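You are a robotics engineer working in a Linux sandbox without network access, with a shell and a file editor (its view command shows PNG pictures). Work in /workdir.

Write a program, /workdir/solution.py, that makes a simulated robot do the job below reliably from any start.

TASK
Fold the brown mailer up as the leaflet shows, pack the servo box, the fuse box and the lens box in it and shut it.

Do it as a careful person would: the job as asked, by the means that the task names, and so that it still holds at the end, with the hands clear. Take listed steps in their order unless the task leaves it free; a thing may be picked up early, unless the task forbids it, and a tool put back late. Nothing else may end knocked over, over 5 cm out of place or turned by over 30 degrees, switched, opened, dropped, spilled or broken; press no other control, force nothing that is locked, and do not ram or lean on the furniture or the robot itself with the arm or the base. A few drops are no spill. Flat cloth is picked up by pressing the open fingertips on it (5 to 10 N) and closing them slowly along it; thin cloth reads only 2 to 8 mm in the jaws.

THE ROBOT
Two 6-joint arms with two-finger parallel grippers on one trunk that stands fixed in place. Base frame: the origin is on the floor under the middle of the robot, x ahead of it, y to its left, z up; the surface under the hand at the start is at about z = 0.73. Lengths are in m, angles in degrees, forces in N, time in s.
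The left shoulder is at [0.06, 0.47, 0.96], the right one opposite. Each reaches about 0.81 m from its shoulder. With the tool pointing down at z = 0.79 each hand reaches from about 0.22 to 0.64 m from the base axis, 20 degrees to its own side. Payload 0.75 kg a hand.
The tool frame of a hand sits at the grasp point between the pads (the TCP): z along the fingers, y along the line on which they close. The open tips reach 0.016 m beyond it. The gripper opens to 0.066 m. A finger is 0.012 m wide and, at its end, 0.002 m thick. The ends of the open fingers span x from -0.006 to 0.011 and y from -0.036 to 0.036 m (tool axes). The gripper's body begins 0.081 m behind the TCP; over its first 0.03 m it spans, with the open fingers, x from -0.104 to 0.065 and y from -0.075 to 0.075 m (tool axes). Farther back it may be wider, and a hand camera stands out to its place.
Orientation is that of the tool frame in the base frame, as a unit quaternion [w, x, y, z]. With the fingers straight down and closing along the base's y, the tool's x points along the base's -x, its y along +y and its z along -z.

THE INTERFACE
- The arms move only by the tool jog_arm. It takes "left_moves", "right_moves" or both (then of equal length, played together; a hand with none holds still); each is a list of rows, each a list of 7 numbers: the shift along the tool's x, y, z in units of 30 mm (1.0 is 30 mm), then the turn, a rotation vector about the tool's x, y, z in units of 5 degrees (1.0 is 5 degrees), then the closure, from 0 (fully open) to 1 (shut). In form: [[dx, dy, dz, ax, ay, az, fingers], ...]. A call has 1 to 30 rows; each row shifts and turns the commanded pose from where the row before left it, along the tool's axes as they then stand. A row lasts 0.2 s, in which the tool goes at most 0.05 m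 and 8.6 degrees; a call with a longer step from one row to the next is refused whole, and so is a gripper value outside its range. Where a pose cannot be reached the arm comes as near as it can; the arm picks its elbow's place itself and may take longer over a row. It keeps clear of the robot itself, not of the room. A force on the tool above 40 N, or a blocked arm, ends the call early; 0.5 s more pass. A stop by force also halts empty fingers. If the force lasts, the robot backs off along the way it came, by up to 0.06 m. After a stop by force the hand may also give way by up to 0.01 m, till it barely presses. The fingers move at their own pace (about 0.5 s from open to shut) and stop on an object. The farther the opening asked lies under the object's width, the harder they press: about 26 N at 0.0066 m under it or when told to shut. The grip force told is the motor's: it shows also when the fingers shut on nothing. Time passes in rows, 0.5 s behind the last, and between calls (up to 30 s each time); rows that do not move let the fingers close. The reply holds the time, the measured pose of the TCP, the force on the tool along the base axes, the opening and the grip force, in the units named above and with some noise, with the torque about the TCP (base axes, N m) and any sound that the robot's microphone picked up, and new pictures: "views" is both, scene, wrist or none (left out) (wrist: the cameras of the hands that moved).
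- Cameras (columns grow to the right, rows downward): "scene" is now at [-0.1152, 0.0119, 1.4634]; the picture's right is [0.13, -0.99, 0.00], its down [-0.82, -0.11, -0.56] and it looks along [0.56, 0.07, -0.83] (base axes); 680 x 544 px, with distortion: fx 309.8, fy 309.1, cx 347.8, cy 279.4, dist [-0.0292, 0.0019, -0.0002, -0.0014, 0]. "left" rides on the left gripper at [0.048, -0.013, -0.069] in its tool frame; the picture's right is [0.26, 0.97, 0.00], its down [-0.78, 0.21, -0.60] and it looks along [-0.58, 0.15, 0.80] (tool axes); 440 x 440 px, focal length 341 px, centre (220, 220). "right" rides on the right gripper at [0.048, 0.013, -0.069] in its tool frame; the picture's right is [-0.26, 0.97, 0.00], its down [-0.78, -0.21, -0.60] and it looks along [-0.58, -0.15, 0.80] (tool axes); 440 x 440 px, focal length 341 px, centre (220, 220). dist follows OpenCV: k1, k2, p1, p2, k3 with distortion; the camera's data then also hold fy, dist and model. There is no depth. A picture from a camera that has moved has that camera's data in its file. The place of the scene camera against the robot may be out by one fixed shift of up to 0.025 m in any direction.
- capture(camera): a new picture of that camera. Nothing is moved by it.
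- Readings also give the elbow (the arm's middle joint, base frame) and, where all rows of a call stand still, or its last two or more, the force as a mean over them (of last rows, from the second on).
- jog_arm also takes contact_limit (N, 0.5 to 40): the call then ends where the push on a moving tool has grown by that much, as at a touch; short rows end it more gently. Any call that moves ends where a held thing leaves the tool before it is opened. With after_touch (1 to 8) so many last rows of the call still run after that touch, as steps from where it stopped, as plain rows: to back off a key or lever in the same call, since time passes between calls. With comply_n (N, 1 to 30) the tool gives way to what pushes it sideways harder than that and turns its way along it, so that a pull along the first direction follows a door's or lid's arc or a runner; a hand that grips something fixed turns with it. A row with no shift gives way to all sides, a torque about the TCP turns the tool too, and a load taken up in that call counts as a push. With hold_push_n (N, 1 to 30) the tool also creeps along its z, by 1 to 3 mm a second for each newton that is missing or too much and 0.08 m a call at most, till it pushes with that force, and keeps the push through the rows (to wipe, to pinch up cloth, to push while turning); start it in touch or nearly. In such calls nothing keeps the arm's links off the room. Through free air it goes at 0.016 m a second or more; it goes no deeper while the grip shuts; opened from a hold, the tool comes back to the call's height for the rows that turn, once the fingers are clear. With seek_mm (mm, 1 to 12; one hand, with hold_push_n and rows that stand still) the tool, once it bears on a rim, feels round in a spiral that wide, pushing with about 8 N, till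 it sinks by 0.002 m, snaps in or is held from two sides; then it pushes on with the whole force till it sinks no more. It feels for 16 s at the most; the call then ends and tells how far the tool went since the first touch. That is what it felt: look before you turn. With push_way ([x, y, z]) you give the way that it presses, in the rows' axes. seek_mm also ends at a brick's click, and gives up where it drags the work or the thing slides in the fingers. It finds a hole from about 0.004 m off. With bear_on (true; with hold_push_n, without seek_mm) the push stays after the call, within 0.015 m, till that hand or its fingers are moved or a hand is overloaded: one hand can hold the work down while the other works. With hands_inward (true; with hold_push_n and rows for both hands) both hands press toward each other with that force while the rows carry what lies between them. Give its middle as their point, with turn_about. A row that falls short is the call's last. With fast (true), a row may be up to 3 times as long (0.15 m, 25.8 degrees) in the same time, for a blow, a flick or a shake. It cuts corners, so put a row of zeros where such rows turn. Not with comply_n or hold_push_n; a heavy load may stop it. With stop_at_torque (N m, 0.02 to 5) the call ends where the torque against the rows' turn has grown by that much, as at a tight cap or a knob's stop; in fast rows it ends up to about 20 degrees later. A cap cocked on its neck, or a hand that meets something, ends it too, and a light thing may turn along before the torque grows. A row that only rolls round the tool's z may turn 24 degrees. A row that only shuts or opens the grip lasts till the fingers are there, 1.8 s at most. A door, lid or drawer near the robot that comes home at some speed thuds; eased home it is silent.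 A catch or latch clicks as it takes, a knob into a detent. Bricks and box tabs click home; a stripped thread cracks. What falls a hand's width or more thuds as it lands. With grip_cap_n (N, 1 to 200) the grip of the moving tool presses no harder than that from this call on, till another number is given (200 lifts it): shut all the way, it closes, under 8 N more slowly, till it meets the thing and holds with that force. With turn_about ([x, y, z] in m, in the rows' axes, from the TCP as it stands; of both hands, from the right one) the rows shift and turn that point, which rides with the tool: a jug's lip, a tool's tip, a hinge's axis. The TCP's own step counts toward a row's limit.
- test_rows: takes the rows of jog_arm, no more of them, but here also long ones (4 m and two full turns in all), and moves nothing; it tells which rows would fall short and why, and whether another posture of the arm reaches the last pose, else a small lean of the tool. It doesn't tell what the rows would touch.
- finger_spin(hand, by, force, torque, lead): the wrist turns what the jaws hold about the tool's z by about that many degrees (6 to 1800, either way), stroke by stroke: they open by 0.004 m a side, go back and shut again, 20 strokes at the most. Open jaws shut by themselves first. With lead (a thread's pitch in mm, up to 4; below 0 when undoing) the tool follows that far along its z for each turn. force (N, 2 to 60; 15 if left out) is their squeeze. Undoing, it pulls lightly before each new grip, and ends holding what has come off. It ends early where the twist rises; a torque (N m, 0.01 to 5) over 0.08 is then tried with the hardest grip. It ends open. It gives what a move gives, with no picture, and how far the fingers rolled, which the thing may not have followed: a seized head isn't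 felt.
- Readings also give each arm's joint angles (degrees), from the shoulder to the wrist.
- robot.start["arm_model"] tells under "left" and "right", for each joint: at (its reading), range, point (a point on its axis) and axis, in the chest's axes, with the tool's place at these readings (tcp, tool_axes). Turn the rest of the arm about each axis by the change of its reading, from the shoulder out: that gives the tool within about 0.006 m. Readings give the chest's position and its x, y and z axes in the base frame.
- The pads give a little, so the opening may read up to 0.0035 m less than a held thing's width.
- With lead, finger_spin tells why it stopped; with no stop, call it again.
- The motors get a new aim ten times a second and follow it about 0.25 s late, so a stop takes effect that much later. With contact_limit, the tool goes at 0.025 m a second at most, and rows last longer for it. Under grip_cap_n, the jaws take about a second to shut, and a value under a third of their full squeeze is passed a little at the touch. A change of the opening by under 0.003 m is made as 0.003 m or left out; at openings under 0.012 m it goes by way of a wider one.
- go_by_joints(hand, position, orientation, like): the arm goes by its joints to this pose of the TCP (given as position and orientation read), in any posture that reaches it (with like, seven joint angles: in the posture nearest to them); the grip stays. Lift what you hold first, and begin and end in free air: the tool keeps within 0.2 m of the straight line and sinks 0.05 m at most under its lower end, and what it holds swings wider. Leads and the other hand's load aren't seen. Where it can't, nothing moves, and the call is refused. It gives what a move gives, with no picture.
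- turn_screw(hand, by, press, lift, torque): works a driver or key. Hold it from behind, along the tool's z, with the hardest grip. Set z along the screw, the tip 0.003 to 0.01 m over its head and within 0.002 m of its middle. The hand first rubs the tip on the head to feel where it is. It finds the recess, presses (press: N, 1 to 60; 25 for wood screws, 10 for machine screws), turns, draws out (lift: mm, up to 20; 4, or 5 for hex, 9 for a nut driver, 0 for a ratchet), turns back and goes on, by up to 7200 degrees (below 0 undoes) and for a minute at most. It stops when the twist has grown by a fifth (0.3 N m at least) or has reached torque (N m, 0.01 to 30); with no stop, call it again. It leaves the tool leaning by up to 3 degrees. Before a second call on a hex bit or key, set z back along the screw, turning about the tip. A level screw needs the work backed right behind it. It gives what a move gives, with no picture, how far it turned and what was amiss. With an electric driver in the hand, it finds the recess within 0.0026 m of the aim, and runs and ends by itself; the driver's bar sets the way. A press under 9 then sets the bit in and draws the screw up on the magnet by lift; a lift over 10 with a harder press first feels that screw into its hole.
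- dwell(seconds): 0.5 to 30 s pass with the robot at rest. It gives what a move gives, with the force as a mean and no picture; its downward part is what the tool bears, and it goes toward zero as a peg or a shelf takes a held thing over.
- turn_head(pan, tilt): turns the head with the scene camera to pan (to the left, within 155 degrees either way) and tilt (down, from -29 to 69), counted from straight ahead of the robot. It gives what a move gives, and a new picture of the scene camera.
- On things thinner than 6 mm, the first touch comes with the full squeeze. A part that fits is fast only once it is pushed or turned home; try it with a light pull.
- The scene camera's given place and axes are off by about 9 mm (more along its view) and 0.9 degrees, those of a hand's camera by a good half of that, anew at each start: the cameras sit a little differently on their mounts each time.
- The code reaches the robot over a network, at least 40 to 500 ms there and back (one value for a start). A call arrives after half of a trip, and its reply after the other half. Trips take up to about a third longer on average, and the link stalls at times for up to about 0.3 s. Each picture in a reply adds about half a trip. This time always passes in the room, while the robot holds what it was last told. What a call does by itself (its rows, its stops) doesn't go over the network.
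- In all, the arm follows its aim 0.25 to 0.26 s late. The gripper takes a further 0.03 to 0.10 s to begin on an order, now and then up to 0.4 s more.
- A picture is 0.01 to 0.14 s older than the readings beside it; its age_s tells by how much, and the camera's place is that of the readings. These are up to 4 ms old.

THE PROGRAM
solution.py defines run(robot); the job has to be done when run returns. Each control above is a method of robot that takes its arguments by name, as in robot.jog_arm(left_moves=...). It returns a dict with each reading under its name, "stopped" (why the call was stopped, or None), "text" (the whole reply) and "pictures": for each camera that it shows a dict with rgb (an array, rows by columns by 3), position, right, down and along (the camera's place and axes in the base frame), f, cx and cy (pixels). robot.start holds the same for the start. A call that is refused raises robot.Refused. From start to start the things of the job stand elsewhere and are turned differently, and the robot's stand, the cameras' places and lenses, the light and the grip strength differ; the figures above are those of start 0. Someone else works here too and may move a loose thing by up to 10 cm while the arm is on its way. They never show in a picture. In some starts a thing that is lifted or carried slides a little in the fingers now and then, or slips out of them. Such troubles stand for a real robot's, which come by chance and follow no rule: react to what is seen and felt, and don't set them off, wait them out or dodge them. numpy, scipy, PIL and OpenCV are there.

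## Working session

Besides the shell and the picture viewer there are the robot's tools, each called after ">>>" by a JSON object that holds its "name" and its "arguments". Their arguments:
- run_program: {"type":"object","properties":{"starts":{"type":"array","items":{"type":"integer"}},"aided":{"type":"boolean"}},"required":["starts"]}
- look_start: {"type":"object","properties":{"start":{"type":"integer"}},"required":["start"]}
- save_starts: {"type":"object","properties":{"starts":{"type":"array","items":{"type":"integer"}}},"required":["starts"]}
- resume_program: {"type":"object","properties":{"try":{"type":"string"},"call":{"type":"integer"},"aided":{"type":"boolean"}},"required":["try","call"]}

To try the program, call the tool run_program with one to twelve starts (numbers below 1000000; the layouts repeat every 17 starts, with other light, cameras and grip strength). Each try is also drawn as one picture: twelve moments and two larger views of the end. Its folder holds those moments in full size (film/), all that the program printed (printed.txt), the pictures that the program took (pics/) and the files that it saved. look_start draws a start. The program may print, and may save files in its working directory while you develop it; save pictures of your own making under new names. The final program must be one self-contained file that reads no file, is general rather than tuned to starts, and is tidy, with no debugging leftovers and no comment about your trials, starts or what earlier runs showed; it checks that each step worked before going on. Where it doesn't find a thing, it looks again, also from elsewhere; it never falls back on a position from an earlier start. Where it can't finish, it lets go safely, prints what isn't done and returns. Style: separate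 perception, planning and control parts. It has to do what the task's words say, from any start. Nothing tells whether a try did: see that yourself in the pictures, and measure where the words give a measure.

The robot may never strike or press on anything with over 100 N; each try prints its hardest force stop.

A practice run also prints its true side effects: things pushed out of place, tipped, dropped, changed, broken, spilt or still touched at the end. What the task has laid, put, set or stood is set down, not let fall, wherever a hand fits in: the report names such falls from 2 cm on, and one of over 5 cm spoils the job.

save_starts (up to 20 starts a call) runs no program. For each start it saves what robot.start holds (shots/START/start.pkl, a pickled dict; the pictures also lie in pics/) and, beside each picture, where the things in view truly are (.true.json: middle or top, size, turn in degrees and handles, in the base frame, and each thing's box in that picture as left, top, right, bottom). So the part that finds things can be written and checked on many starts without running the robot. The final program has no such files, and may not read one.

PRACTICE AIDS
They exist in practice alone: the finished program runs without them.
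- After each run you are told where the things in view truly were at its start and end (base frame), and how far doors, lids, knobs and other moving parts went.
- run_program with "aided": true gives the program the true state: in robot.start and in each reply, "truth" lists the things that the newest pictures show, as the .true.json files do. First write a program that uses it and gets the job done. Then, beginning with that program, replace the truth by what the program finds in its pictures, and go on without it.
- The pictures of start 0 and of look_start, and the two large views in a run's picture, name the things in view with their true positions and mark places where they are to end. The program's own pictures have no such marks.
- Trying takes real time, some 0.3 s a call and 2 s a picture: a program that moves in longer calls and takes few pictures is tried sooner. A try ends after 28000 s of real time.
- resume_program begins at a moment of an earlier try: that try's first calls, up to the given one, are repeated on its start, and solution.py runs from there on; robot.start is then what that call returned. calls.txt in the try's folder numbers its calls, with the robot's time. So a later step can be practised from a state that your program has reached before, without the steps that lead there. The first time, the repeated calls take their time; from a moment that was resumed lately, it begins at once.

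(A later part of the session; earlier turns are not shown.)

```bash
cd /workdir; (timeout 550 python3 dev/dry.py -q 6 0 1 2 3 4 5 6 7 8 > /tmp/d1.txt 2>&1 &  timeout 550 python3 dev/dry.py -q 6 9 10 11 12 13 14 15 16 > /tmp/d2.txt 2>&1; wait); cat /tmp/d1.txt /tmp/d2.txt | cut -c1-150
```

```text
start 0 [-0.228  0.402  0.655] left
   PARK servo ('right', 0, -12) [ 0.516 -0.097] -> [ 0.538 -0.108] 90
   PARK fuse ('left', 0, 0) [0.496 0.279] -> [0.5   0.292] 0
While trying to tow the mailer: the hands cannot reach the mailer to tow it.
While trying to tow the mailer: the hands cannot reach the mailer to tow it.
While trying to tow the mailer: the hands cannot reach the mailer to tow it.
While trying to fold the front part: could not tow the mailer.
While trying to tow the mailer: the hands cannot reach the mailer to tow it.
While trying to tow the mailer: the hands cannot reach the mailer to tow it.
While trying to tow the mailer: the hands cannot reach the mailer to tow it.
While trying to fold the front part: could not tow the mailer.
While trying to tow the mailer: the hands cannot reach the mailer to tow it.
While trying to tow the mailer: the hands cannot reach the mailer to tow it.
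While trying to tow the mailer: the hands cannot reach the mailer to tow it.
While trying to fold the front part: could not tow the mailer.
  FAILED raise the front wall could not fold the front part
  calls 209 sim 413s cpu 12s
start 1 [-0.328  0.302  0.605] left
   PARK servo ('right', 0, 0) [ 0.427 -0.268] -> [ 0.475 -0.271] 90
   PARK fuse ('left', 0, 0) [0.395 0.26 ] -> [0.388 0.267] 0
While trying to tow the mailer: the hands cannot reach the mailer to tow it.
While trying to tow the mailer: the hands cannot reach the mailer to tow it.
While trying to tow the mailer: the hands cannot reach the mailer to tow it.
While trying to fold the front part: could not tow the mailer.
While trying to tow the mailer: the hands cannot reach the mailer to tow it.
While trying to tow the mailer: the hands cannot reach the mailer to tow it.
While trying to tow the mailer: the hands cannot reach the mailer to tow it.
While trying to fold the front part: could not tow the mailer.
While trying to tow the mailer: the hands cannot reach the mailer to tow it.
While trying to tow the mailer: the hands cannot reach the mailer to tow it.
While trying to tow the mailer: the hands cannot reach the mailer to tow it.
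While trying to fold the front part: could not tow the mailer.
  FAILED raise the front wall could not fold the front part
  calls 211 sim 409s cpu 13s
start 2 [-0.328  0.302  0.605] left
   PARK fuse ('left', 0, 0) [0.408 0.239] -> [0.4   0.267] 0
   PARK lens ('left', 0, 10) [0.269 0.169] -> [0.275 0.254] 0
   PARK servo ('right', 0, -12) [ 0.349 -0.276] -> [ 0.325 -0.284] 90
While trying to tow the mailer: the hands cannot reach the mailer to tow it.
While trying to tow the mailer: the hands cannot reach the mailer to tow it.
While trying to tow the mailer: the hands cannot reach the mailer to tow it.
While trying to fold the front part: could not tow the mailer.
While trying to tow the mailer: the hands cannot reach the mailer to tow it.
While trying to tow the mailer: the hands cannot reach the mailer to tow it.
While trying to tow the mailer: the hands cannot reach the mailer to tow it.
While trying to fold the front part: could not tow the mailer.
While trying to tow the mailer: the hands cannot reach the mailer to tow it.
While trying to tow the mailer: the hands cannot reach the mailer to tow it.
While trying to tow the mailer: the hands cannot reach the mailer to tow it.
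While trying to fold the front part: could not tow the mailer.
  FAILED raise the front wall could not fold the front part
  calls 218 sim 423s cpu 14s
start 3 [-0.278  0.352  0.605] left
   PARK servo ('right', 0, 10) [ 0.373 -0.202] -> [ 0.475 -0.208] 90
While trying to tow the mailer: the hands cannot reach the mailer to tow it.
While trying to tow the mailer: the hands cannot reach the mailer to tow it.
While trying to tow the mailer: the hands cannot reach the mailer to tow it.
While trying to fold the front part: could not tow the mailer.
While trying to tow the mailer: the hands cannot reach the mailer to tow it.
While trying to tow the mailer: the hands cannot reach the mailer to tow it.
While trying to tow the mailer: the hands cannot reach the mailer to tow it.
While trying to fold the front part: could not tow the mailer.
While trying to tow the mailer: the hands cannot reach the mailer to tow it.
While trying to tow the mailer: the hands cannot reach the mailer to tow it.
While trying to tow the mailer: the hands cannot reach the mailer to tow it.
While trying to fold the front part: could not tow the mailer.
  FAILED raise the front wall could not fold the front part
  calls 201 sim 405s cpu 14s
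start 4 [-0.278  0.352  0.655] left
   PARK servo ('right', 0, 0) [ 0.438 -0.231] -> [ 0.475 -0.234] 90
While trying to tow the mailer: the hands cannot reach the mailer to tow it.
While trying to tow the mailer: the hands cannot reach the mailer to tow it.
While trying to tow the mailer: the hands cannot reach the mailer to tow it.
While trying to fold the front part: could not tow the mailer.
While trying to tow the mailer: the hands cannot reach the mailer to tow it.
While trying to tow the mailer: the hands cannot reach the mailer to tow it.
While trying to tow the mailer: the hands cannot reach the mailer to tow it.
While trying to fold the front part: could not tow the mailer.
While trying to tow the mailer: the hands cannot reach the mailer to tow it.
While trying to tow the mailer: the hands cannot reach the mailer to tow it.
While trying to tow the mailer: the hands cannot reach the mailer to tow it.
While trying to fold the front part: could not tow the mailer.
  FAILED raise the front wall could not fold the front part
  calls 197 sim 377s cpu 12s
start 5 [-0.278  0.352  0.655] left
   PARK servo ('right', 0, -12) [ 0.375 -0.202] -> [ 0.475 -0.208] 90
While trying to tow the mailer: the hands cannot reach the mailer to tow it.
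While trying to tow the mailer: the hands cannot reach the mailer to tow it.
While trying to tow the mailer: the hands cannot reach the mailer to tow it.
While trying to fold the front part: could not tow the mailer.
While trying to tow the mailer: the hands cannot reach the mailer to tow it.
While trying to tow the mailer: the hands cannot reach the mailer to tow it.
While trying to tow the mailer: the hands cannot reach the mailer to tow it.
While trying to fold the front part: could not tow the mailer.
While trying to tow the mailer: the hands cannot reach the mailer to tow it.
While trying to tow the mailer: the hands cannot reach the mailer to tow it.
While trying to tow the mailer: the hands cannot reach the mailer to tow it.
While trying to fold the front part: could not tow the mailer.
  FAILED raise the front wall could not fold the front part
  calls 197 sim 387s cpu 11s
start 6 [-0.278  0.352  0.655] left
   PARK servo ('right', 0, 0) [ 0.464 -0.163] -> [ 0.488 -0.196] 0
While trying to tow the mailer: the hands cannot reach the mailer to tow it.
While trying to tow the mailer: the hands cannot reach the mailer to tow it.
While trying to tow the mailer: the hands cannot reach the mailer to tow it.
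While trying to fold the front part: could not tow the mailer.
While trying to tow the mailer: the hands cannot reach the mailer to tow it.
While trying to tow the mailer: the hands cannot reach the mailer to tow it.
While trying to tow the mailer: the hands cannot reach the mailer to tow it.
While trying to fold the front part: could not tow the mailer.
While trying to tow the mailer: the hands cannot reach the mailer to tow it.
While trying to tow the mailer: the hands cannot reach the mailer to tow it.
While trying to tow the mailer: the hands cannot reach the mailer to tow it.
While trying to fold the front part: could not tow the mailer.
  FAILED raise the front wall could not fold the front part
  calls 196 sim 378s cpu 10s
start 7 [-0.378  0.252  0.655] right
   PARK servo ('right', 0, 0) [ 0.503 -0.252] -> [ 0.525 -0.246] 90
While trying to tow the mailer: the hands cannot reach the mailer to tow it.
While trying to tow the mailer: the hands cannot reach the mailer to tow it.
While trying to tow the mailer: the hands cannot reach the mailer to tow it.
While trying to fold the front part: could not tow the mailer.
While trying to tow the mailer: the hands cannot reach the mailer to tow it.
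While trying to tow the mailer: the hands cannot reach the mailer to tow it.
While trying to tow the mailer: the hands cannot reach the mailer to tow it.
While trying to fold the front part: could not tow the mailer.
While trying to tow the mailer: the hands cannot reach the mailer to tow it.
While trying to tow the mailer: the hands cannot reach the mailer to tow it.
While trying to tow the mailer: the hands cannot reach the mailer to tow it.
While trying to fold the front part: could not tow the mailer.
  FAILED raise the front wall could not fold the front part
  calls 198 sim 393s cpu 11s
start 8 [-0.228  0.402  0.555] left
   PARK servo ('right', 0, 0) [ 0.353 -0.118] -> [ 0.488 -0.196] 0
While trying to tow the mailer: the hands cannot reach the mailer to tow it.
While trying to tow the mailer: the hands cannot reach the mailer to tow it.
While trying to tow the mailer: the hands cannot reach the mailer to tow it.
While trying to fold the front part: could not tow the mailer.
While trying to tow the mailer: the hands cannot reach the mailer to tow it.
While trying to tow the mailer: the hands cannot reach the mailer to tow it.
While trying to tow the mailer: the hands cannot reach the mailer to tow it.
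While trying to fold the front part: could not tow the mailer.
While trying to tow the mailer: the hands cannot reach the mailer to tow it.
While trying to tow the mailer: the hands cannot reach the mailer to tow it.
While trying to tow the mailer: the hands cannot reach the mailer to tow it.
While trying to fold the front part: could not tow the mailer.
  FAILED raise the front wall could not fold the front part
  calls 198 sim 387s cpu 11s
start 9 [-0.278  0.352  0.605] left
   PARK servo ('right', 0, 0) [ 0.36  -0.196] -> [ 0.475 -0.208] 90
   PARK fuse ('left', 0, -12) [0.517 0.248] -> [0.525 0.254] 90
While trying to tow the mailer: the hands cannot reach the mailer to tow it.
While trying to tow the mailer: the hands cannot reach the mailer to tow it.
While trying to tow the mailer: the hands cannot reach the mailer to tow it.
While trying to fold the front part: could not tow the mailer.
While trying to tow the mailer: the hands cannot reach the mailer to tow it.
While trying to tow the mailer: the hands cannot reach the mailer to tow it.
While trying to tow the mailer: the hands cannot reach the mailer to tow it.
While trying to fold the front part: could not tow the mailer.
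While trying to tow the mailer: the hands cannot reach the mailer to tow it.
While trying to tow the mailer: the hands cannot reach the mailer to tow it.
While trying to tow the mailer: the hands cannot reach the mailer to tow it.
While trying to fold the front part: could not tow the mailer.
  FAILED raise the front wall could not fold the front part
  calls 208 sim 416s cpu 12s
start 10 [-0.328  0.302  0.605] left
   PARK servo ('right', 0, 0) [ 0.341 -0.228] -> [ 0.313 -0.296] 0
   PARK fuse ('left', 0, -12) [0.52  0.158] -> [0.525 0.167] 90
While trying to tow the mailer: the hands cannot reach the mailer to tow it.
While trying to tow the mailer: the hands cannot reach the mailer to tow it.
While trying to tow the mailer: the hands cannot reach the mailer to tow it.
While trying to fold the front part: could not tow the mailer.
While trying to tow the mailer: the hands cannot reach the mailer to tow it.
While trying to tow the mailer: the hands cannot reach the mailer to tow it.
While trying to tow the mailer: the hands cannot reach the mailer to tow it.
While trying to fold the front part: could not tow the mailer.
While trying to tow the mailer: the hands cannot reach the mailer to tow it.
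While trying to tow the mailer: the hands cannot reach the mailer to tow it.
While trying to tow the mailer: the hands cannot reach the mailer to tow it.
While trying to fold the front part: could not tow the mailer.
  FAILED raise the front wall could not fold the front part
  calls 207 sim 406s cpu 12s
start 11 [-0.178  0.452  0.605] left
   PARK servo ('right', 0, 0) [ 0.326 -0.127] -> [ 0.488 -0.146] 0
While trying to tow the mailer: the hands cannot reach the mailer to tow it.
While trying to tow the mailer: the hands cannot reach the mailer to tow it.
While trying to tow the mailer: the hands cannot reach the mailer to tow it.
While trying to fold the front part: could not tow the mailer.
While trying to tow the mailer: the hands cannot reach the mailer to tow it.
While trying to tow the mailer: the hands cannot reach the mailer to tow it.
While trying to tow the mailer: the hands cannot reach the mailer to tow it.
While trying to fold the front part: could not tow the mailer.
While trying to tow the mailer: the hands cannot reach the mailer to tow it.
While trying to tow the mailer: the hands cannot reach the mailer to tow it.
While trying to tow the mailer: the hands cannot reach the mailer to tow it.
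While trying to fold the front part: could not tow the mailer.
  FAILED raise the front wall could not fold the front part
  calls 198 sim 389s cpu 12s
start 12 [-0.328  0.302  0.605] left
   PARK lens ('left', 0, -24) [0.391 0.171] -> [0.475 0.179] 0
While trying to tow the mailer: the hands cannot reach the mailer to tow it.
While trying to tow the mailer: the hands cannot reach the mailer to tow it.
While trying to tow the mailer: the hands cannot reach the mailer to tow it.
While trying to fold the front part: could not tow the mailer.
While trying to tow the mailer: the hands cannot reach the mailer to tow it.
While trying to tow the mailer: the hands cannot reach the mailer to tow it.
While trying to tow the mailer: the hands cannot reach the mailer to tow it.
While trying to fold the front part: could not tow the mailer.
While trying to tow the mailer: the hands cannot reach the mailer to tow it.
While trying to tow the mailer: the hands cannot reach the mailer to tow it.
While trying to tow the mailer: the hands cannot reach the mailer to tow it.
While trying to fold the front part: could not tow the mailer.
  FAILED raise the front wall could not fold the front part
  calls 198 sim 388s cpu 13s
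start 13 [-0.328  0.302  0.605] left
   PARK servo ('right', 0, 0) [ 0.302 -0.264] -> [ 0.3   -0.296] 0
While trying to tow the mailer: the hands cannot reach the mailer to tow it.
While trying to tow the mailer: the hands cannot reach the mailer to tow it.
While trying to tow the mailer: the hands cannot reach the mailer to tow it.
While trying to fold the front part: could not tow the mailer.
While trying to tow the mailer: the hands cannot reach the mailer to tow it.
While trying to tow the mailer: the hands cannot reach the mailer to tow it.
While trying to tow the mailer: the hands cannot reach the mailer to tow it.
While trying to fold the front part: could not tow the mailer.
While trying to tow the mailer: the hands cannot reach the mailer to tow it.
While trying to tow the mailer: the hands cannot reach the mailer to tow it.
While trying to tow the mailer: the hands cannot reach the mailer to tow it.
While trying to fold the front part: could not tow the mailer.
  FAILED raise the front wall could not fold the front part
  calls 197 sim 387s cpu 11s
start 14 [-0.228  0.402  0.655] left
   PARK servo ('right', 0, 0) [ 0.301 -0.168] -> [ 0.488 -0.184] 0
While trying to tow the mailer: the hands cannot reach the mailer to tow it.
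While trying to tow the mailer: the hands cannot reach the mailer to tow it.
While trying to tow the mailer: the hands cannot reach the mailer to tow it.
While trying to fold the front part: could not tow the mailer.
While trying to tow the mailer: the hands cannot reach the mailer to tow it.
While trying to tow the mailer: the hands cannot reach the mailer to tow it.
While trying to tow the mailer: the hands cannot reach the mailer to tow it.
While trying to fold the front part: could not tow the mailer.
While trying to tow the mailer: the hands cannot reach the mailer to tow it.
While trying to tow the mailer: the hands cannot reach the mailer to tow it.
While trying to tow the mailer: the hands cannot reach the mailer to tow it.
While trying to fold the front part: could not tow the mailer.
  FAILED raise the front wall could not fold the front part
  calls 197 sim 384s cpu 11s
start 15 [-0.228  0.402  0.555] left
   PARK servo ('right', 0, 26) [ 0.45  -0.067] -> [ 0.512 -0.158] 45
While trying to tow the mailer: the hands cannot reach the mailer to tow it.
While trying to tow the mailer: the hands cannot reach the mailer to tow it.
While trying to tow the mailer: the hands cannot reach the mailer to tow it.
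While trying to fold the front part: could not tow the mailer.
While trying to tow the mailer: the hands cannot reach the mailer to tow it.
While trying to tow the mailer: the hands cannot reach the mailer to tow it.
While trying to tow the mailer: the hands cannot reach the mailer to tow it.
While trying to fold the front part: could not tow the mailer.
While trying to tow the mailer: the hands cannot reach the mailer to tow it.
While trying to tow the mailer: the hands cannot reach the mailer to tow it.
While trying to tow the mailer: the hands cannot reach the mailer to tow it.
While trying to fold the front part: could not tow the mailer.
  FAILED raise the front wall could not fold the front part
  calls 198 sim 395s cpu 10s
start 16 [-0.328  0.302  0.605] left
   PARK lens ('left', 0, 0) [0.426 0.232] -> [0.425 0.267] 0
   PARK servo ('right', 0, 10) [ 0.429 -0.212] -> [ 0.475 -0.233] 90
While trying to tow the mailer: the hands cannot reach the mailer to tow it.
While trying to tow the mailer: the hands cannot reach the mailer to tow it.
While trying to tow the mailer: the hands cannot reach the mailer to tow it.
While trying to fold the front part: could not tow the mailer.
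While trying to tow the mailer: the hands cannot reach the mailer to tow it.
While trying to tow the mailer: the hands cannot reach the mailer to tow it.
While trying to tow the mailer: the hands cannot reach the mailer to tow it.
While trying to fold the front part: could not tow the mailer.
While trying to tow the mailer: the hands cannot reach the mailer to tow it.
While trying to tow the mailer: the hands cannot reach the mailer to tow it.
While trying to tow the mailer: the hands cannot reach the mailer to tow it.
While trying to fold the front part: could not tow the mailer.
  FAILED raise the front wall could not fold the front part
  calls 212 sim 421s cpu 13s
```

```bash
cd /workdir; wc -l src/*.py dev/*.py; ls runs | tail -5
```

```text
   165 src/a_geom.py
   119 src/b_model.py
   444 src/c_belief.py
    81 src/d_table.py
   228 src/f_plan.py
   206 src/g_poses.py
   176 src/h_layout.py
   195 src/k_control.py
   345 src/m_skills.py
   487 src/n_job.py
    20 dev/base.py
    18 dev/cal0.py
    74 dev/cal1.py
    26 dev/cal2.py
    37 dev/cal3.py
    76 dev/dry.py
    36 dev/e1.py
    25 dev/e2.py
    11 dev/ed.py
    20 dev/f1.py
    23 dev/ff.py
    59 dev/fitlib.py
   143 dev/hook.py
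    92 dev/hook_old.py
    18 dev/kin.py
    27 dev/kin0.py
     8 dev/lg.py
    31 dev/lib.py
    86 dev/lib0.py
    45 dev/lib1.py
    16 dev/maps.py
    12 dev/mk.py
    13 dev/mont.py
    46 dev/opt.py
    13 dev/plot.py
    19 dev/relook.py
    39 dev/s0.py
    22 dev/stiff.py
   204 dev/x0.py
     4 dev/x1.py
    16 dev/x2.py
    34 dev/x3.py
    31 dev/x4.py
    39 dev/x5.py
    25 dev/x6.py
    39 dev/x7.py
    38 dev/x8.py
    20 dev/x9.py
    22 dev/xa.py
    28 dev/xb.py
    18 dev/xc.py
     6 dev/xd.py
  4025 total
077_start7
077_start8
078_start0
078_start4
078_start7
```

```bash
cd /workdir; cat src/n_job.py
```

```text
# ----------------------------------------------------------------------------
# The job, step by step
# ----------------------------------------------------------------------------

class Job(Boxes):

    @property
    def lead(self):
        return lead_hand(self.bay)

    @property
    def helper(self):
        return OTHER[self.lead]

    def steps(self):
        return [("find the mailer and calibrate the arms", self.get_bearings),
                ("lay the blank out within reach", self.lay_out),
                ("lift the edges of the side walls", self.lift_side_edges),
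                ("raise the back wall", self.raise_back),
                ("raise the front wall", self.raise_front),
                ("turn the ears in", self.turn_ears),
                ("fold and lock the side walls", self.fold_sides),
                ("pack the boxes", self.pack_boxes),
                ("bend the tuck and the wings", self.bend_flaps),
                ("shut the lid", self.shut_lid)]

    def reach_fold(self, hinge, least, act):
        self.ensure(f"fold the {hinge} part", lambda: self.belief.knows(hinge) and self.belief.fold(hinge) >= least, act)

    def get_bearings(self):
        for hand in SIDE:
            self.rig.jump(hand, home(hand))
        for head in (None, (0, 56), (12, 62), (-12, 50)):
            if head:
                self.rig.call("turn_head", pan=head[0], tilt=head[1])
            view = self.view("scene")
            fit = search_mailer(self.belief, view)
            self.bay = survey_bay(fit.belief, view) if trusted(fit) and fit.score > 40 else None
            if self.bay:
                break
        else:
            raise Failure("the mailer and its bay are not to be seen")
        self.belief.adopt(fit.belief)
        self.ensure("calibrate the arms", lambda: all(self.belief.spread(ZEROS[hand])[3:].max() < 0.012 for hand in SIDE),
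                    lambda: self.calibrate(CALIBRATION_VIEWS))
        self.bay = survey_bay(self.belief, self.view("scene")) or self.bay

    def calibrate(self, views):
        """Learns the arms' and cameras' errors by looking at the flat blank in many attitudes."""
        for hand in SIDE:
            for *angles, (u, v), distance in views:
                pose = vantage_near(self.obstacles(hand), self.belief.point(u, SIDE[hand] * v, 0), distance, *angles)
                if pose is not None:
                    with contextlib.suppress(NoWay):
                        self.travel(hand, pose, hold=2)
                        self.look(hand, slip=0)
            self.go_home(hand)

    def lay_out(self):
        flat, upright = work_places(self.bay)

        def make_room():
            self.make_room(swept_room(self.belief, flat) + work_room(self.bay, flat, FLAT_WORK_ROOM),
                           work_room(self.bay, upright, UPRIGHT_WORK_ROOM))

        def tow():
            make_room()
            self.tow(flat)

        self.ensure("tow the blank", lambda: lies_at(self.belief, flat, 8 * MM, 3), tow, tries=5)
        self.calibrate(WORKING_VIEWS)
        self.belief.end_calibration()
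        make_room()

    def nip(self, hand, nip):
        """Spans a flat panel with the jaws and rolls the hand over the inner finger, which creases the panel up."""
        rig = self.rig

        def pose(roll, opening=FULL_OPENING):
            return nip_pose(self.belief, nip, roll, opening)

        self.approach(hand, lambda: shifted(pose(NIP_LEVEL), 8 * MM * Z))
        rig.land(hand, pose(NIP_LEVEL))
        for stroke in range(2):
            rig.press(hand, nip.push, nip.finger)
            if stroke == 0:
                rig.go(hand, pose(NIP_LEVEL, FULL_OPENING - (nip.gap + 3) * MM), hold=1)
            rig.grip(hand, 1.0, hold=3, grip_cap_n=6)
            for roll, easing in ((4, False), (nip.roll / 2, False), (nip.roll, False), (nip.roll - 22, True)):
                rig.exert(hand, -Z * nip.push * (0.7 if easing else 1), nip.finger)
                rig.go(hand, pose(roll, rig.opening(hand))._replace(grip=1.0), step_angle=3.5,
                       grip_cap_n=6 if easing else nip.squeeze)
            rig.exert(hand, -4 * Z, nip.finger)
            level = [pose(NIP_LEVEL)] if stroke == 0 or nip.panel == "front" else []
            rig.go(hand, pose(nip.roll - 22), *level, step_angle=4, **FREE_GRIP)

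    def lift_edge(self, hand, part, rest):
        nip = nip_for(hand, part)

        def act():
            self.go_home(OTHER[hand])
            with self.folding({nip.panel: (rest, 8)}):
                self.nip(hand, nip)
            self.retire(hand)
            self.measure(hand, [nip.panel])

        self.reach_fold(nip.panel, 0.6 * rest, act)

    def lift_side_edges(self):
        for hand in (self.helper, self.lead):
            self.lift_edge(hand, "inner", 20)

    def raise_back(self):
        hand, wing = self.lead, self.lead + " wing"

        def by_the_wing():
            self.lift_edge(hand, "wing", 5)
            self.anchor(self.helper)
            with self.folding({"back": (48, 15), "lid": (1, 3), "tuck": (0, 2), wing: (15, 8)}):
                self.swing_back_up(hand)
            self.measure(hand, ["back", "lid", wing])

        def by_the_tuck():
            self.anchor(self.helper)
            with self.folding({"back": (61, 8), "lid": (1, 3), "tuck": (0, 3)}):
                self.bend(hand, "back", 136, lambda angle: back_push_pose(self.belief, hand, angle), "tuck", 0.1785, 0.22)
            self.measure(hand, ["back", "lid", "tuck"])

        self.reach_fold("back", 30, by_the_wing)
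        self.reach_fold("back", 56, by_the_tuck)

    def swing_back_up(self, hand):
        """Slides a finger under a wing, grips it, and swings the lid and the back wall up by it."""
        rig = self.rig

        def hold(back, grip=1.0):
            return wing_hold_pose(self.belief, hand, back, grip)

        self.approach(hand, lambda: scoop_pose(self.belief, hand, 145))
        rig.go(hand, scoop_pose(self.belief, hand, 112), hold(0, 0.0), step=0.006)
        rig.go(hand, *(hold(0, grip) for grip in np.linspace(0.1, 0.9, 9)))
        rig.go(hand, hold(0), hold=3, grip_cap_n=14)
        for angles in (np.linspace(8, 102, 12), np.linspace(92, 60, 4)):
            rig.go(hand, *map(hold, angles), step=0.012)
        rig.grip(hand, 0.6, **FREE_GRIP)
        rig.back_out(hand, 0.05)

    def keep_in_place(self, hand):
        """Anchors the mailer with a hand at the place where its walls are folded."""
        place = work_places(self.bay)[1]
        self.ensure("tow the mailer", lambda: lies_at(self.belief, place, 12 * MM, 4), lambda: self.tow(place))
        self.anchor(hand)

    def raise_front(self):
        hand, nip = self.lead, nip_for(self.lead, "front")

        def act():
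            self.keep_in_place(self.helper)
            with self.folding({"front": (22, 8)}):
                self.nip(hand, nip)
            self.look(hand)
            if self.belief.fold("front") > 10:
                with self.folding({"front": (60, 15)}):
                    self.curl_front(hand, nip)
            self.retire(hand)
            self.measure(hand, ["front"])

        room = work_room(self.bay, work_places(self.bay)[1], UPRIGHT_WORK_ROOM)
        self.go_home(hand)
        self.make_room(room, room)
        self.reach_fold("front", 52, act)

    def curl_front(self, hand, nip):
        """Turns the nipped front wall right over with the outer finger, so that it stays well up."""
        rig, start, inward = self.rig, self.belief.fold("front"), self.belief.axes @ X
        finger = TIP - 0.02 * nip.finger * Y

        def pose(angle):
            return curl_pose(self.belief, nip, start, angle)

        rig.exert(hand, 0)
        rig.go(hand, shifted(pose(start), -4 * MM * inward))
        rig.exert(hand, 3 * inward, at=finger)
        rig.go(hand, pose(start), hold=1)
        for part in (np.linspace(start, 43, 4)[1:], (50, 57, 64), (72, 80, 90), (97, 104, 111), (118, 125, 132, 139)):
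            force = 4 * inward if part[-1] <= 90 else 5 * inner_normal(self.belief, "front", {"front": part[-1]})
            rig.exert(hand, force, at=finger)
            rig.go(hand, *map(pose, part), step=0.005)
        rig.wait(10)
        rig.exert(hand, 0)
        rig.go(hand, *map(pose, (125, 110, 95, 80)), shifted(pose(80), -0.01 * inward), step=0.008)

    def turn_ear(self, hand, wall):
        ear = f"{hand} {wall} ear"

        def act():
            if not self.rig.pressing(OTHER[hand]):
                self.go_home(hand)
                self.keep_in_place(OTHER[hand])
            with self.folding({ear: (90, 15), wall: (self.belief.fold(wall), 4)}):
                self.bend(hand, ear, 150, lambda angle: ear_push_pose(self.belief, hand, wall, angle), ear, 0.0353, 0.07)
            self.measure(hand, [ear, wall])

        self.reach_fold(ear, 80, act)

    def turn_ears(self):
        for hand, wall in itertools.product((self.lead, self.helper), ("back", "front")):
            self.turn_ear(hand, wall)

    def is_locked(self, hand):
        outer, top, inner = map(self.belief.fold, wall_hinges(hand))
        return self.belief.knows(hand + " outer") and abs(outer - 90) < 8 and abs(top + inner - 180) < 14

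    def fold_sides(self):
        def first_wall():
            self.anchor(self.lead)
            closing = self.hold_ears(self.helper)
            self.fold_wall(self.lead, lambda: self.draw_upright(self.helper, closing))

        def second_wall():
            self.clamp(self.lead)
            if self.rig.pressing(self.helper):
                self.rig.exert(self.helper, 0)
                self.rig.shift(self.helper, self.belief.axes @ vec(0, 0.01 * SIDE[self.helper], 0.012), step=0.004)
                self.retire(self.helper)
            self.fold_wall(self.helper)

        self.ensure(f"lock the {self.lead} wall", lambda: self.is_locked(self.lead), first_wall)
        self.ensure(f"lock the {self.helper} wall", lambda: self.is_locked(self.helper), second_wall)
        self.let_go()

    def hold_ears(self, hand):
        """Draws front and back wall most of the way up by their ears; gives the poses that draw them farther."""
        rig = self.rig
        self.approach(hand, lambda: shifted(ear_hold_pose(self.belief, hand, 0), 0.012 * Z))
        poses = [ear_hold_pose(self.belief, hand, share / 10) for share in range(9)]
        with self.folding({"front": (76, 6), "back": (76, 6)}):
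            rig.land(hand, poses[0])
            rig.exert(hand, -6 * Z, at=EAR_FLANK)
            rig.go(hand, poses[0], hold=1)
            rig.go(hand, *poses[1:7], step=0.002)
            rig.exert(hand, -12 * Z, at=EAR_FLANK)
            rig.go(hand, poses[6], hold=1)
        for wall in ("front", "back"):
            self.belief.doubt(f"{hand} {wall} ear", 6)
        self.look(hand, slip=2 * MM)
        return poses[7:]

    def draw_upright(self, hand, poses):
        """Closes the hold on the ears till front and back wall stand upright."""
        walls = ("front", "back")
        for _ in range(4):
            with self.folding({wall: (max(self.belief.fold(wall), 86), 4) for wall in walls}):
                self.rig.go(hand, *poses, step=0.002, step_angle=2, hold=2)
            self.look(*SIDE, slip=1.5 * MM)
            if all(abs(self.belief.fold(wall) - 88) < 2.2 for wall in walls):
                break
            poses = [ear_hold_correction(self.belief, self.rig.goal(hand))]

    def fold_wall(self, hand, when_upright=None):
        """Lifts a side wall, rolls it over the ears and presses its tabs home."""
        rig, s, hinges = self.rig, SIDE[hand], wall_hinges(hand)

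        def pose(at):
            return wall_pose(self.belief, hand, between_keys(keys, at))

        def follow(first, last):
            for at in np.arange(first + 0.5, last + 0.1, 0.5):
                rig.exert(hand, pose(at)[1], at=TIP + 0.018 * s * Y)
                rig.go(hand, *(pose(at - less / 8)[0] for less in (3, 2, 1, 0)), step=0.008, hold=int(at > WALL_UPRIGHT))

        keys = np.array(WALL_KEYS, float)
        keys[0, 2] = self.belief.fold(hand + " inner") - 3
        self.approach(hand, lambda: shifted(pose(0)[0], 0.02 * s * self.belief.axes @ Y))
        with self.folding(dict(zip(hinges, ((90, 3), (8, 8), (34, 8))))):
            rig.go(hand, pose(0)[0], step=0.008)
            follow(0, WALL_UPRIGHT)
        if when_upright:
            when_upright()
        else:
            self.look(hand, slip=1.5 * MM)
        standing = {name: (90, 4) for name in ("front", "back", hand + " front ear", hand + " back ear")}
        with self.folding({**standing, **{name: (90, 15) for name in hinges}}):
            follow(WALL_UPRIGHT, WALL_ROLLED)
            self.lock_wall(hand)
        self.measure(hand, hinges)

    def lock_wall(self, hand):
        """Pinches the rolled wall together and presses it down till both tabs have clicked."""
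        rig, clicks = self.rig, self.rig.clicks

        def pinch(opening):
            return wall_pinch_pose(self.belief, hand, opening)

        rig.exert(hand, 2 * Z)
        rig.go(hand, pinch(28), step=0.003)
        rig.go(hand, pinch(20)._replace(grip=1.0), hold=2)
        rig.go(hand, pinch(9.4)._replace(grip=1.0), step=0.003, hold=3)
        for force in (14, 28, 8):
            rig.exert(hand, -force * Z)
            rig.go(hand, rig.goal(hand), hold=3)
        rig.grip(hand, 0.7)
        rig.exert(hand, 0)
        rig.back_out(hand, 0.07)
        if rig.clicks < clicks + 2:
            rig.go(hand, over_wall_pose(self.belief, hand, 0, 88.5, 76, 4), hold=2)
            rig.land(hand, over_wall_pose(self.belief, hand, 0, 88.5, 64, 4))
            rig.press(hand, 22)
            rig.wait(1)
            rig.press(hand, 0)
            rig.shift(hand, 0.015 * Z)

    def clamp(self, hand):
        """Holds the mailer by a locked side wall."""
        self.approach(hand, lambda: over_wall_pose(self.belief, hand, 10, 89.7, 75, 26), back=0.01)
        self.rig.land(hand, over_wall_pose(self.belief, hand, 10, 89.7, 35, 26), step=0.015)
        self.rig.grip(hand, 1.0, hold=4)
        self.rig.press(hand, 8)

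    def pack(self, name):
        def act():
            plan = best_transfer(self.grasps(name), slot(self.belief, name), self.both_obstacles(without=name), True)
            if plan:
                self.transfer(name, *plan, inside=True)
            else:
                self.park([name], Zones(swept_room(self.belief, self.belief.x[POSE])))

        self.ensure(f"pack the {name} box", lambda: is_packed(self.belief, self.box(name)), act, tries=6)

    def pack_boxes(self):
        self.look(slip=2 * MM)
        for name in SLOTS:
            self.pack(name)

    def hold_inside(self, hand):
        """Holds the mailer down by the packed box on the hand's side."""
        def pose():
            box = self.boxes["fuse" if hand == "left" else "servo"]
            return inside_hold_pose(self.belief, hand, box.place - 9 * MM * self.belief.axes @ X)

        if not self.rig.pressing(hand):
            self.go_home(OTHER[hand])
            self.travel(hand, shifted(pose(), -0.055 * pose().axes[:, 2]))
            self.rig.go(hand, shifted(pose(), 8 * MM * Z))
            self.rig.land(hand, pose())
            self.rig.press(hand, 15)

    def leave_inside(self, hand):
        if self.rig.pressing(hand):
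            self.rig.exert(hand, 0)
            self.rig.shift(hand, 5 * MM * Z)
            self.rig.back_out(hand, 0.05)

    def bend_flaps(self):
        def bend(hand, hinge, rest, move):
            def act():
                self.leave_inside(hand)
                self.hold_inside(OTHER[hand])
                with self.folding({hinge: (rest, 15), "lid": (self.belief.fold("lid"), 3)}):
                    move(hand)
                self.measure(hand, [hinge, "lid"])

            self.reach_fold(hinge, 0.82 * rest, act)

        bend(self.helper, "tuck", 60, self.bend_tuck)
        for hand in (self.helper, self.lead):
            bend(hand, hand + " wing", 103, self.bend_wing)
        self.go_home(self.lead)
        self.leave_inside(self.helper)

    def bend_tuck(self, hand):
        rig = self.rig

        def pose(angle, grip=1.0):
            return tuck_hold_pose(self.belief, hand, angle, grip)

        self.approach(hand, lambda: pose(self.belief.fold("tuck"), 0.6))
        rig.grip(hand, 1.0, hold=4, grip_cap_n=14)
        rig.go(hand, *map(pose, np.linspace(self.belief.fold("tuck"), 105, 13)), step_angle=5)
        rig.wait(6)
        rig.go(hand, *map(pose, np.linspace(105, 68, 5)), step_angle=5)
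        rig.grip(hand, 0.7, **FREE_GRIP)
        rig.back_out(hand, 0.07)

    def bend_wing(self, hand):
        """Folds a wing right over and pinches it to the lid, so that it springs back no farther than square."""
        rig, wing = self.rig, hand + " wing"

        def pose(angle):
            return wing_pose(self.belief, hand, angle)

        def normal(angle):
            return inner_normal(self.belief, wing, {wing: angle})

        self.approach(hand, lambda: shifted(pose(self.belief.fold(wing)), -0.01 * normal(self.belief.fold(wing))), 0.04)
        angles = [self.belief.fold(wing)] + [a for a in (30, 60, 90, 115, 140) if a > self.belief.fold(wing) + 5]
        for first, last in zip(angles, angles[1:]):
            force = 3 * normal(last - 10) * ((0.3, 1, 0) if last > 120 else 1)
            rig.exert(hand, force, at=TIP + 0.025 * SIDE[hand] * Y)
            rig.go(hand, *map(pose, np.linspace(first, last, 5)[1:]), step=0.006)
        rig.exert(hand, 0)
        rig.go(hand, pose(160), pose(175)._replace(grip=1.0), hold=4, grip_cap_n=9)
        rig.wait(10)
        rig.go(hand, *map(pose, (160, 140, 120, 100, 80)), step=0.008, **FREE_GRIP)
        rig.back_out(hand, 0.04)

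    def hold_wall(self, hand):
        self.bear_on(hand, lambda: wall_hold_pose(self.belief, hand), 18, -SIDE[hand])

    def shut_lid(self):
        def crease():
            self.hold_wall(self.helper)
            with self.folding({"lid": (49, 10), "tuck": (60, 8)}):
                self.crease_lid(self.lead)
            self.measure(self.lead, ["lid", "tuck"])

        def shut():
            self.reach_fold("lid", 35, crease)
            self.hold_wall(self.helper)
            with self.folding({"lid": (88, 12), "tuck": (90, 4), "left wing": (90, 4), "right wing": (90, 4)}):
                self.tuck_in(self.lead)
            self.go_home(self.helper)
            self.measure(self.lead, ["lid"])

        self.reach_fold("lid", 86, shut)

    def crease_lid(self, hand):
        """Draws the lid forward by the root of its tuck and holds it there till its crease has set."""
        rig = self.rig

        def pose(lid, tuck):
            return crease_pose(self.belief, hand, lid, tuck)

        def short_of_tuck():
            return shifted(pose(self.belief.fold("lid"), self.belief.fold("tuck")), -8 * MM * inner_normal(self.belief, "tuck", {}))

        self.approach(hand, short_of_tuck, back=0.02)
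        rig.go(hand, pose(self.belief.fold("lid"), self.belief.fold("tuck")), step=0.004)
        angles = [self.belief.fold("lid")] + [a for a in (12, 25, 40, 55, 68, 78) if a > self.belief.fold("lid") + 3]
        for first, last in zip(angles, angles[1:]):
            along, _, across = self.belief.frames({"lid": last})["lid"][0].T
            rig.exert(hand, 2.7 * across - 4 * along)
            rig.go(hand, pose((first + last) / 2, 72), pose(last, 72), step=0.008)
        rig.wait(10)
        rig.exert(hand, 0)
        rig.go(hand, pose(65, 65), pose(52, 60), pose(40, 55), step=0.008)
        self.retire(hand, 0.02)

    def tuck_in(self, hand):
        """Squeezes the tuck under the lid, steers it in behind the front wall, and presses the lid down."""
        rig, s = self.rig, SIDE[hand]

        def angles(at):
            keys = [(self.belief.fold("lid"), self.belief.fold("tuck")), (53, 78), (54, 96), (55, 113), (62, 114), (70, 107)]
            return between_keys(keys, at)

        def pose(at):
            return straddle_pose(self.belief, hand, *angles(at))

        self.approach(hand, lambda: shifted(pose(0), 8 * MM * Z), back=0.02)
        for at in np.arange(0.5, 5.1, 0.5):
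            folds = dict(zip(("lid", "tuck"), angles(at)))
            rig.exert(hand, min(3, 1 + at) * inner_normal(self.belief, "tuck", folds)
                      + np.interp(at, (0, 3, 5), (0, 1, 2.5)) * inner_normal(self.belief, "lid", folds))
            rig.go(hand, pose(at - 0.25), pose(at), step=0.005, step_angle=3)
        rig.exert(hand, -3 * Z, at=TIP + 0.025 * s * Y)
        rig.go(hand, lid_press_pose(self.belief, hand, 71, 46, -24), lid_press_pose(self.belief, hand, 72), step_angle=3)
        rig.go(hand, *(lid_press_pose(self.belief, hand, lid) for lid in (78, 84, 91)), step=0.005)
        rig.press(hand, 6, s)
        rig.wait(10)
        self.retire(hand)


def run(robot):
    job = Job(robot)
    steps = job.steps()
    try:
        while steps:
            steps[0][1]()
            steps.pop(0)
        print("The mailer is folded, packed and shut.")
    except Failure as failure:
        print(f"Stopped: {failure}. Not done: {'; '.join(name for name, _ in steps)}.")
    with contextlib.suppress(Failure):
        job.let_go()
```

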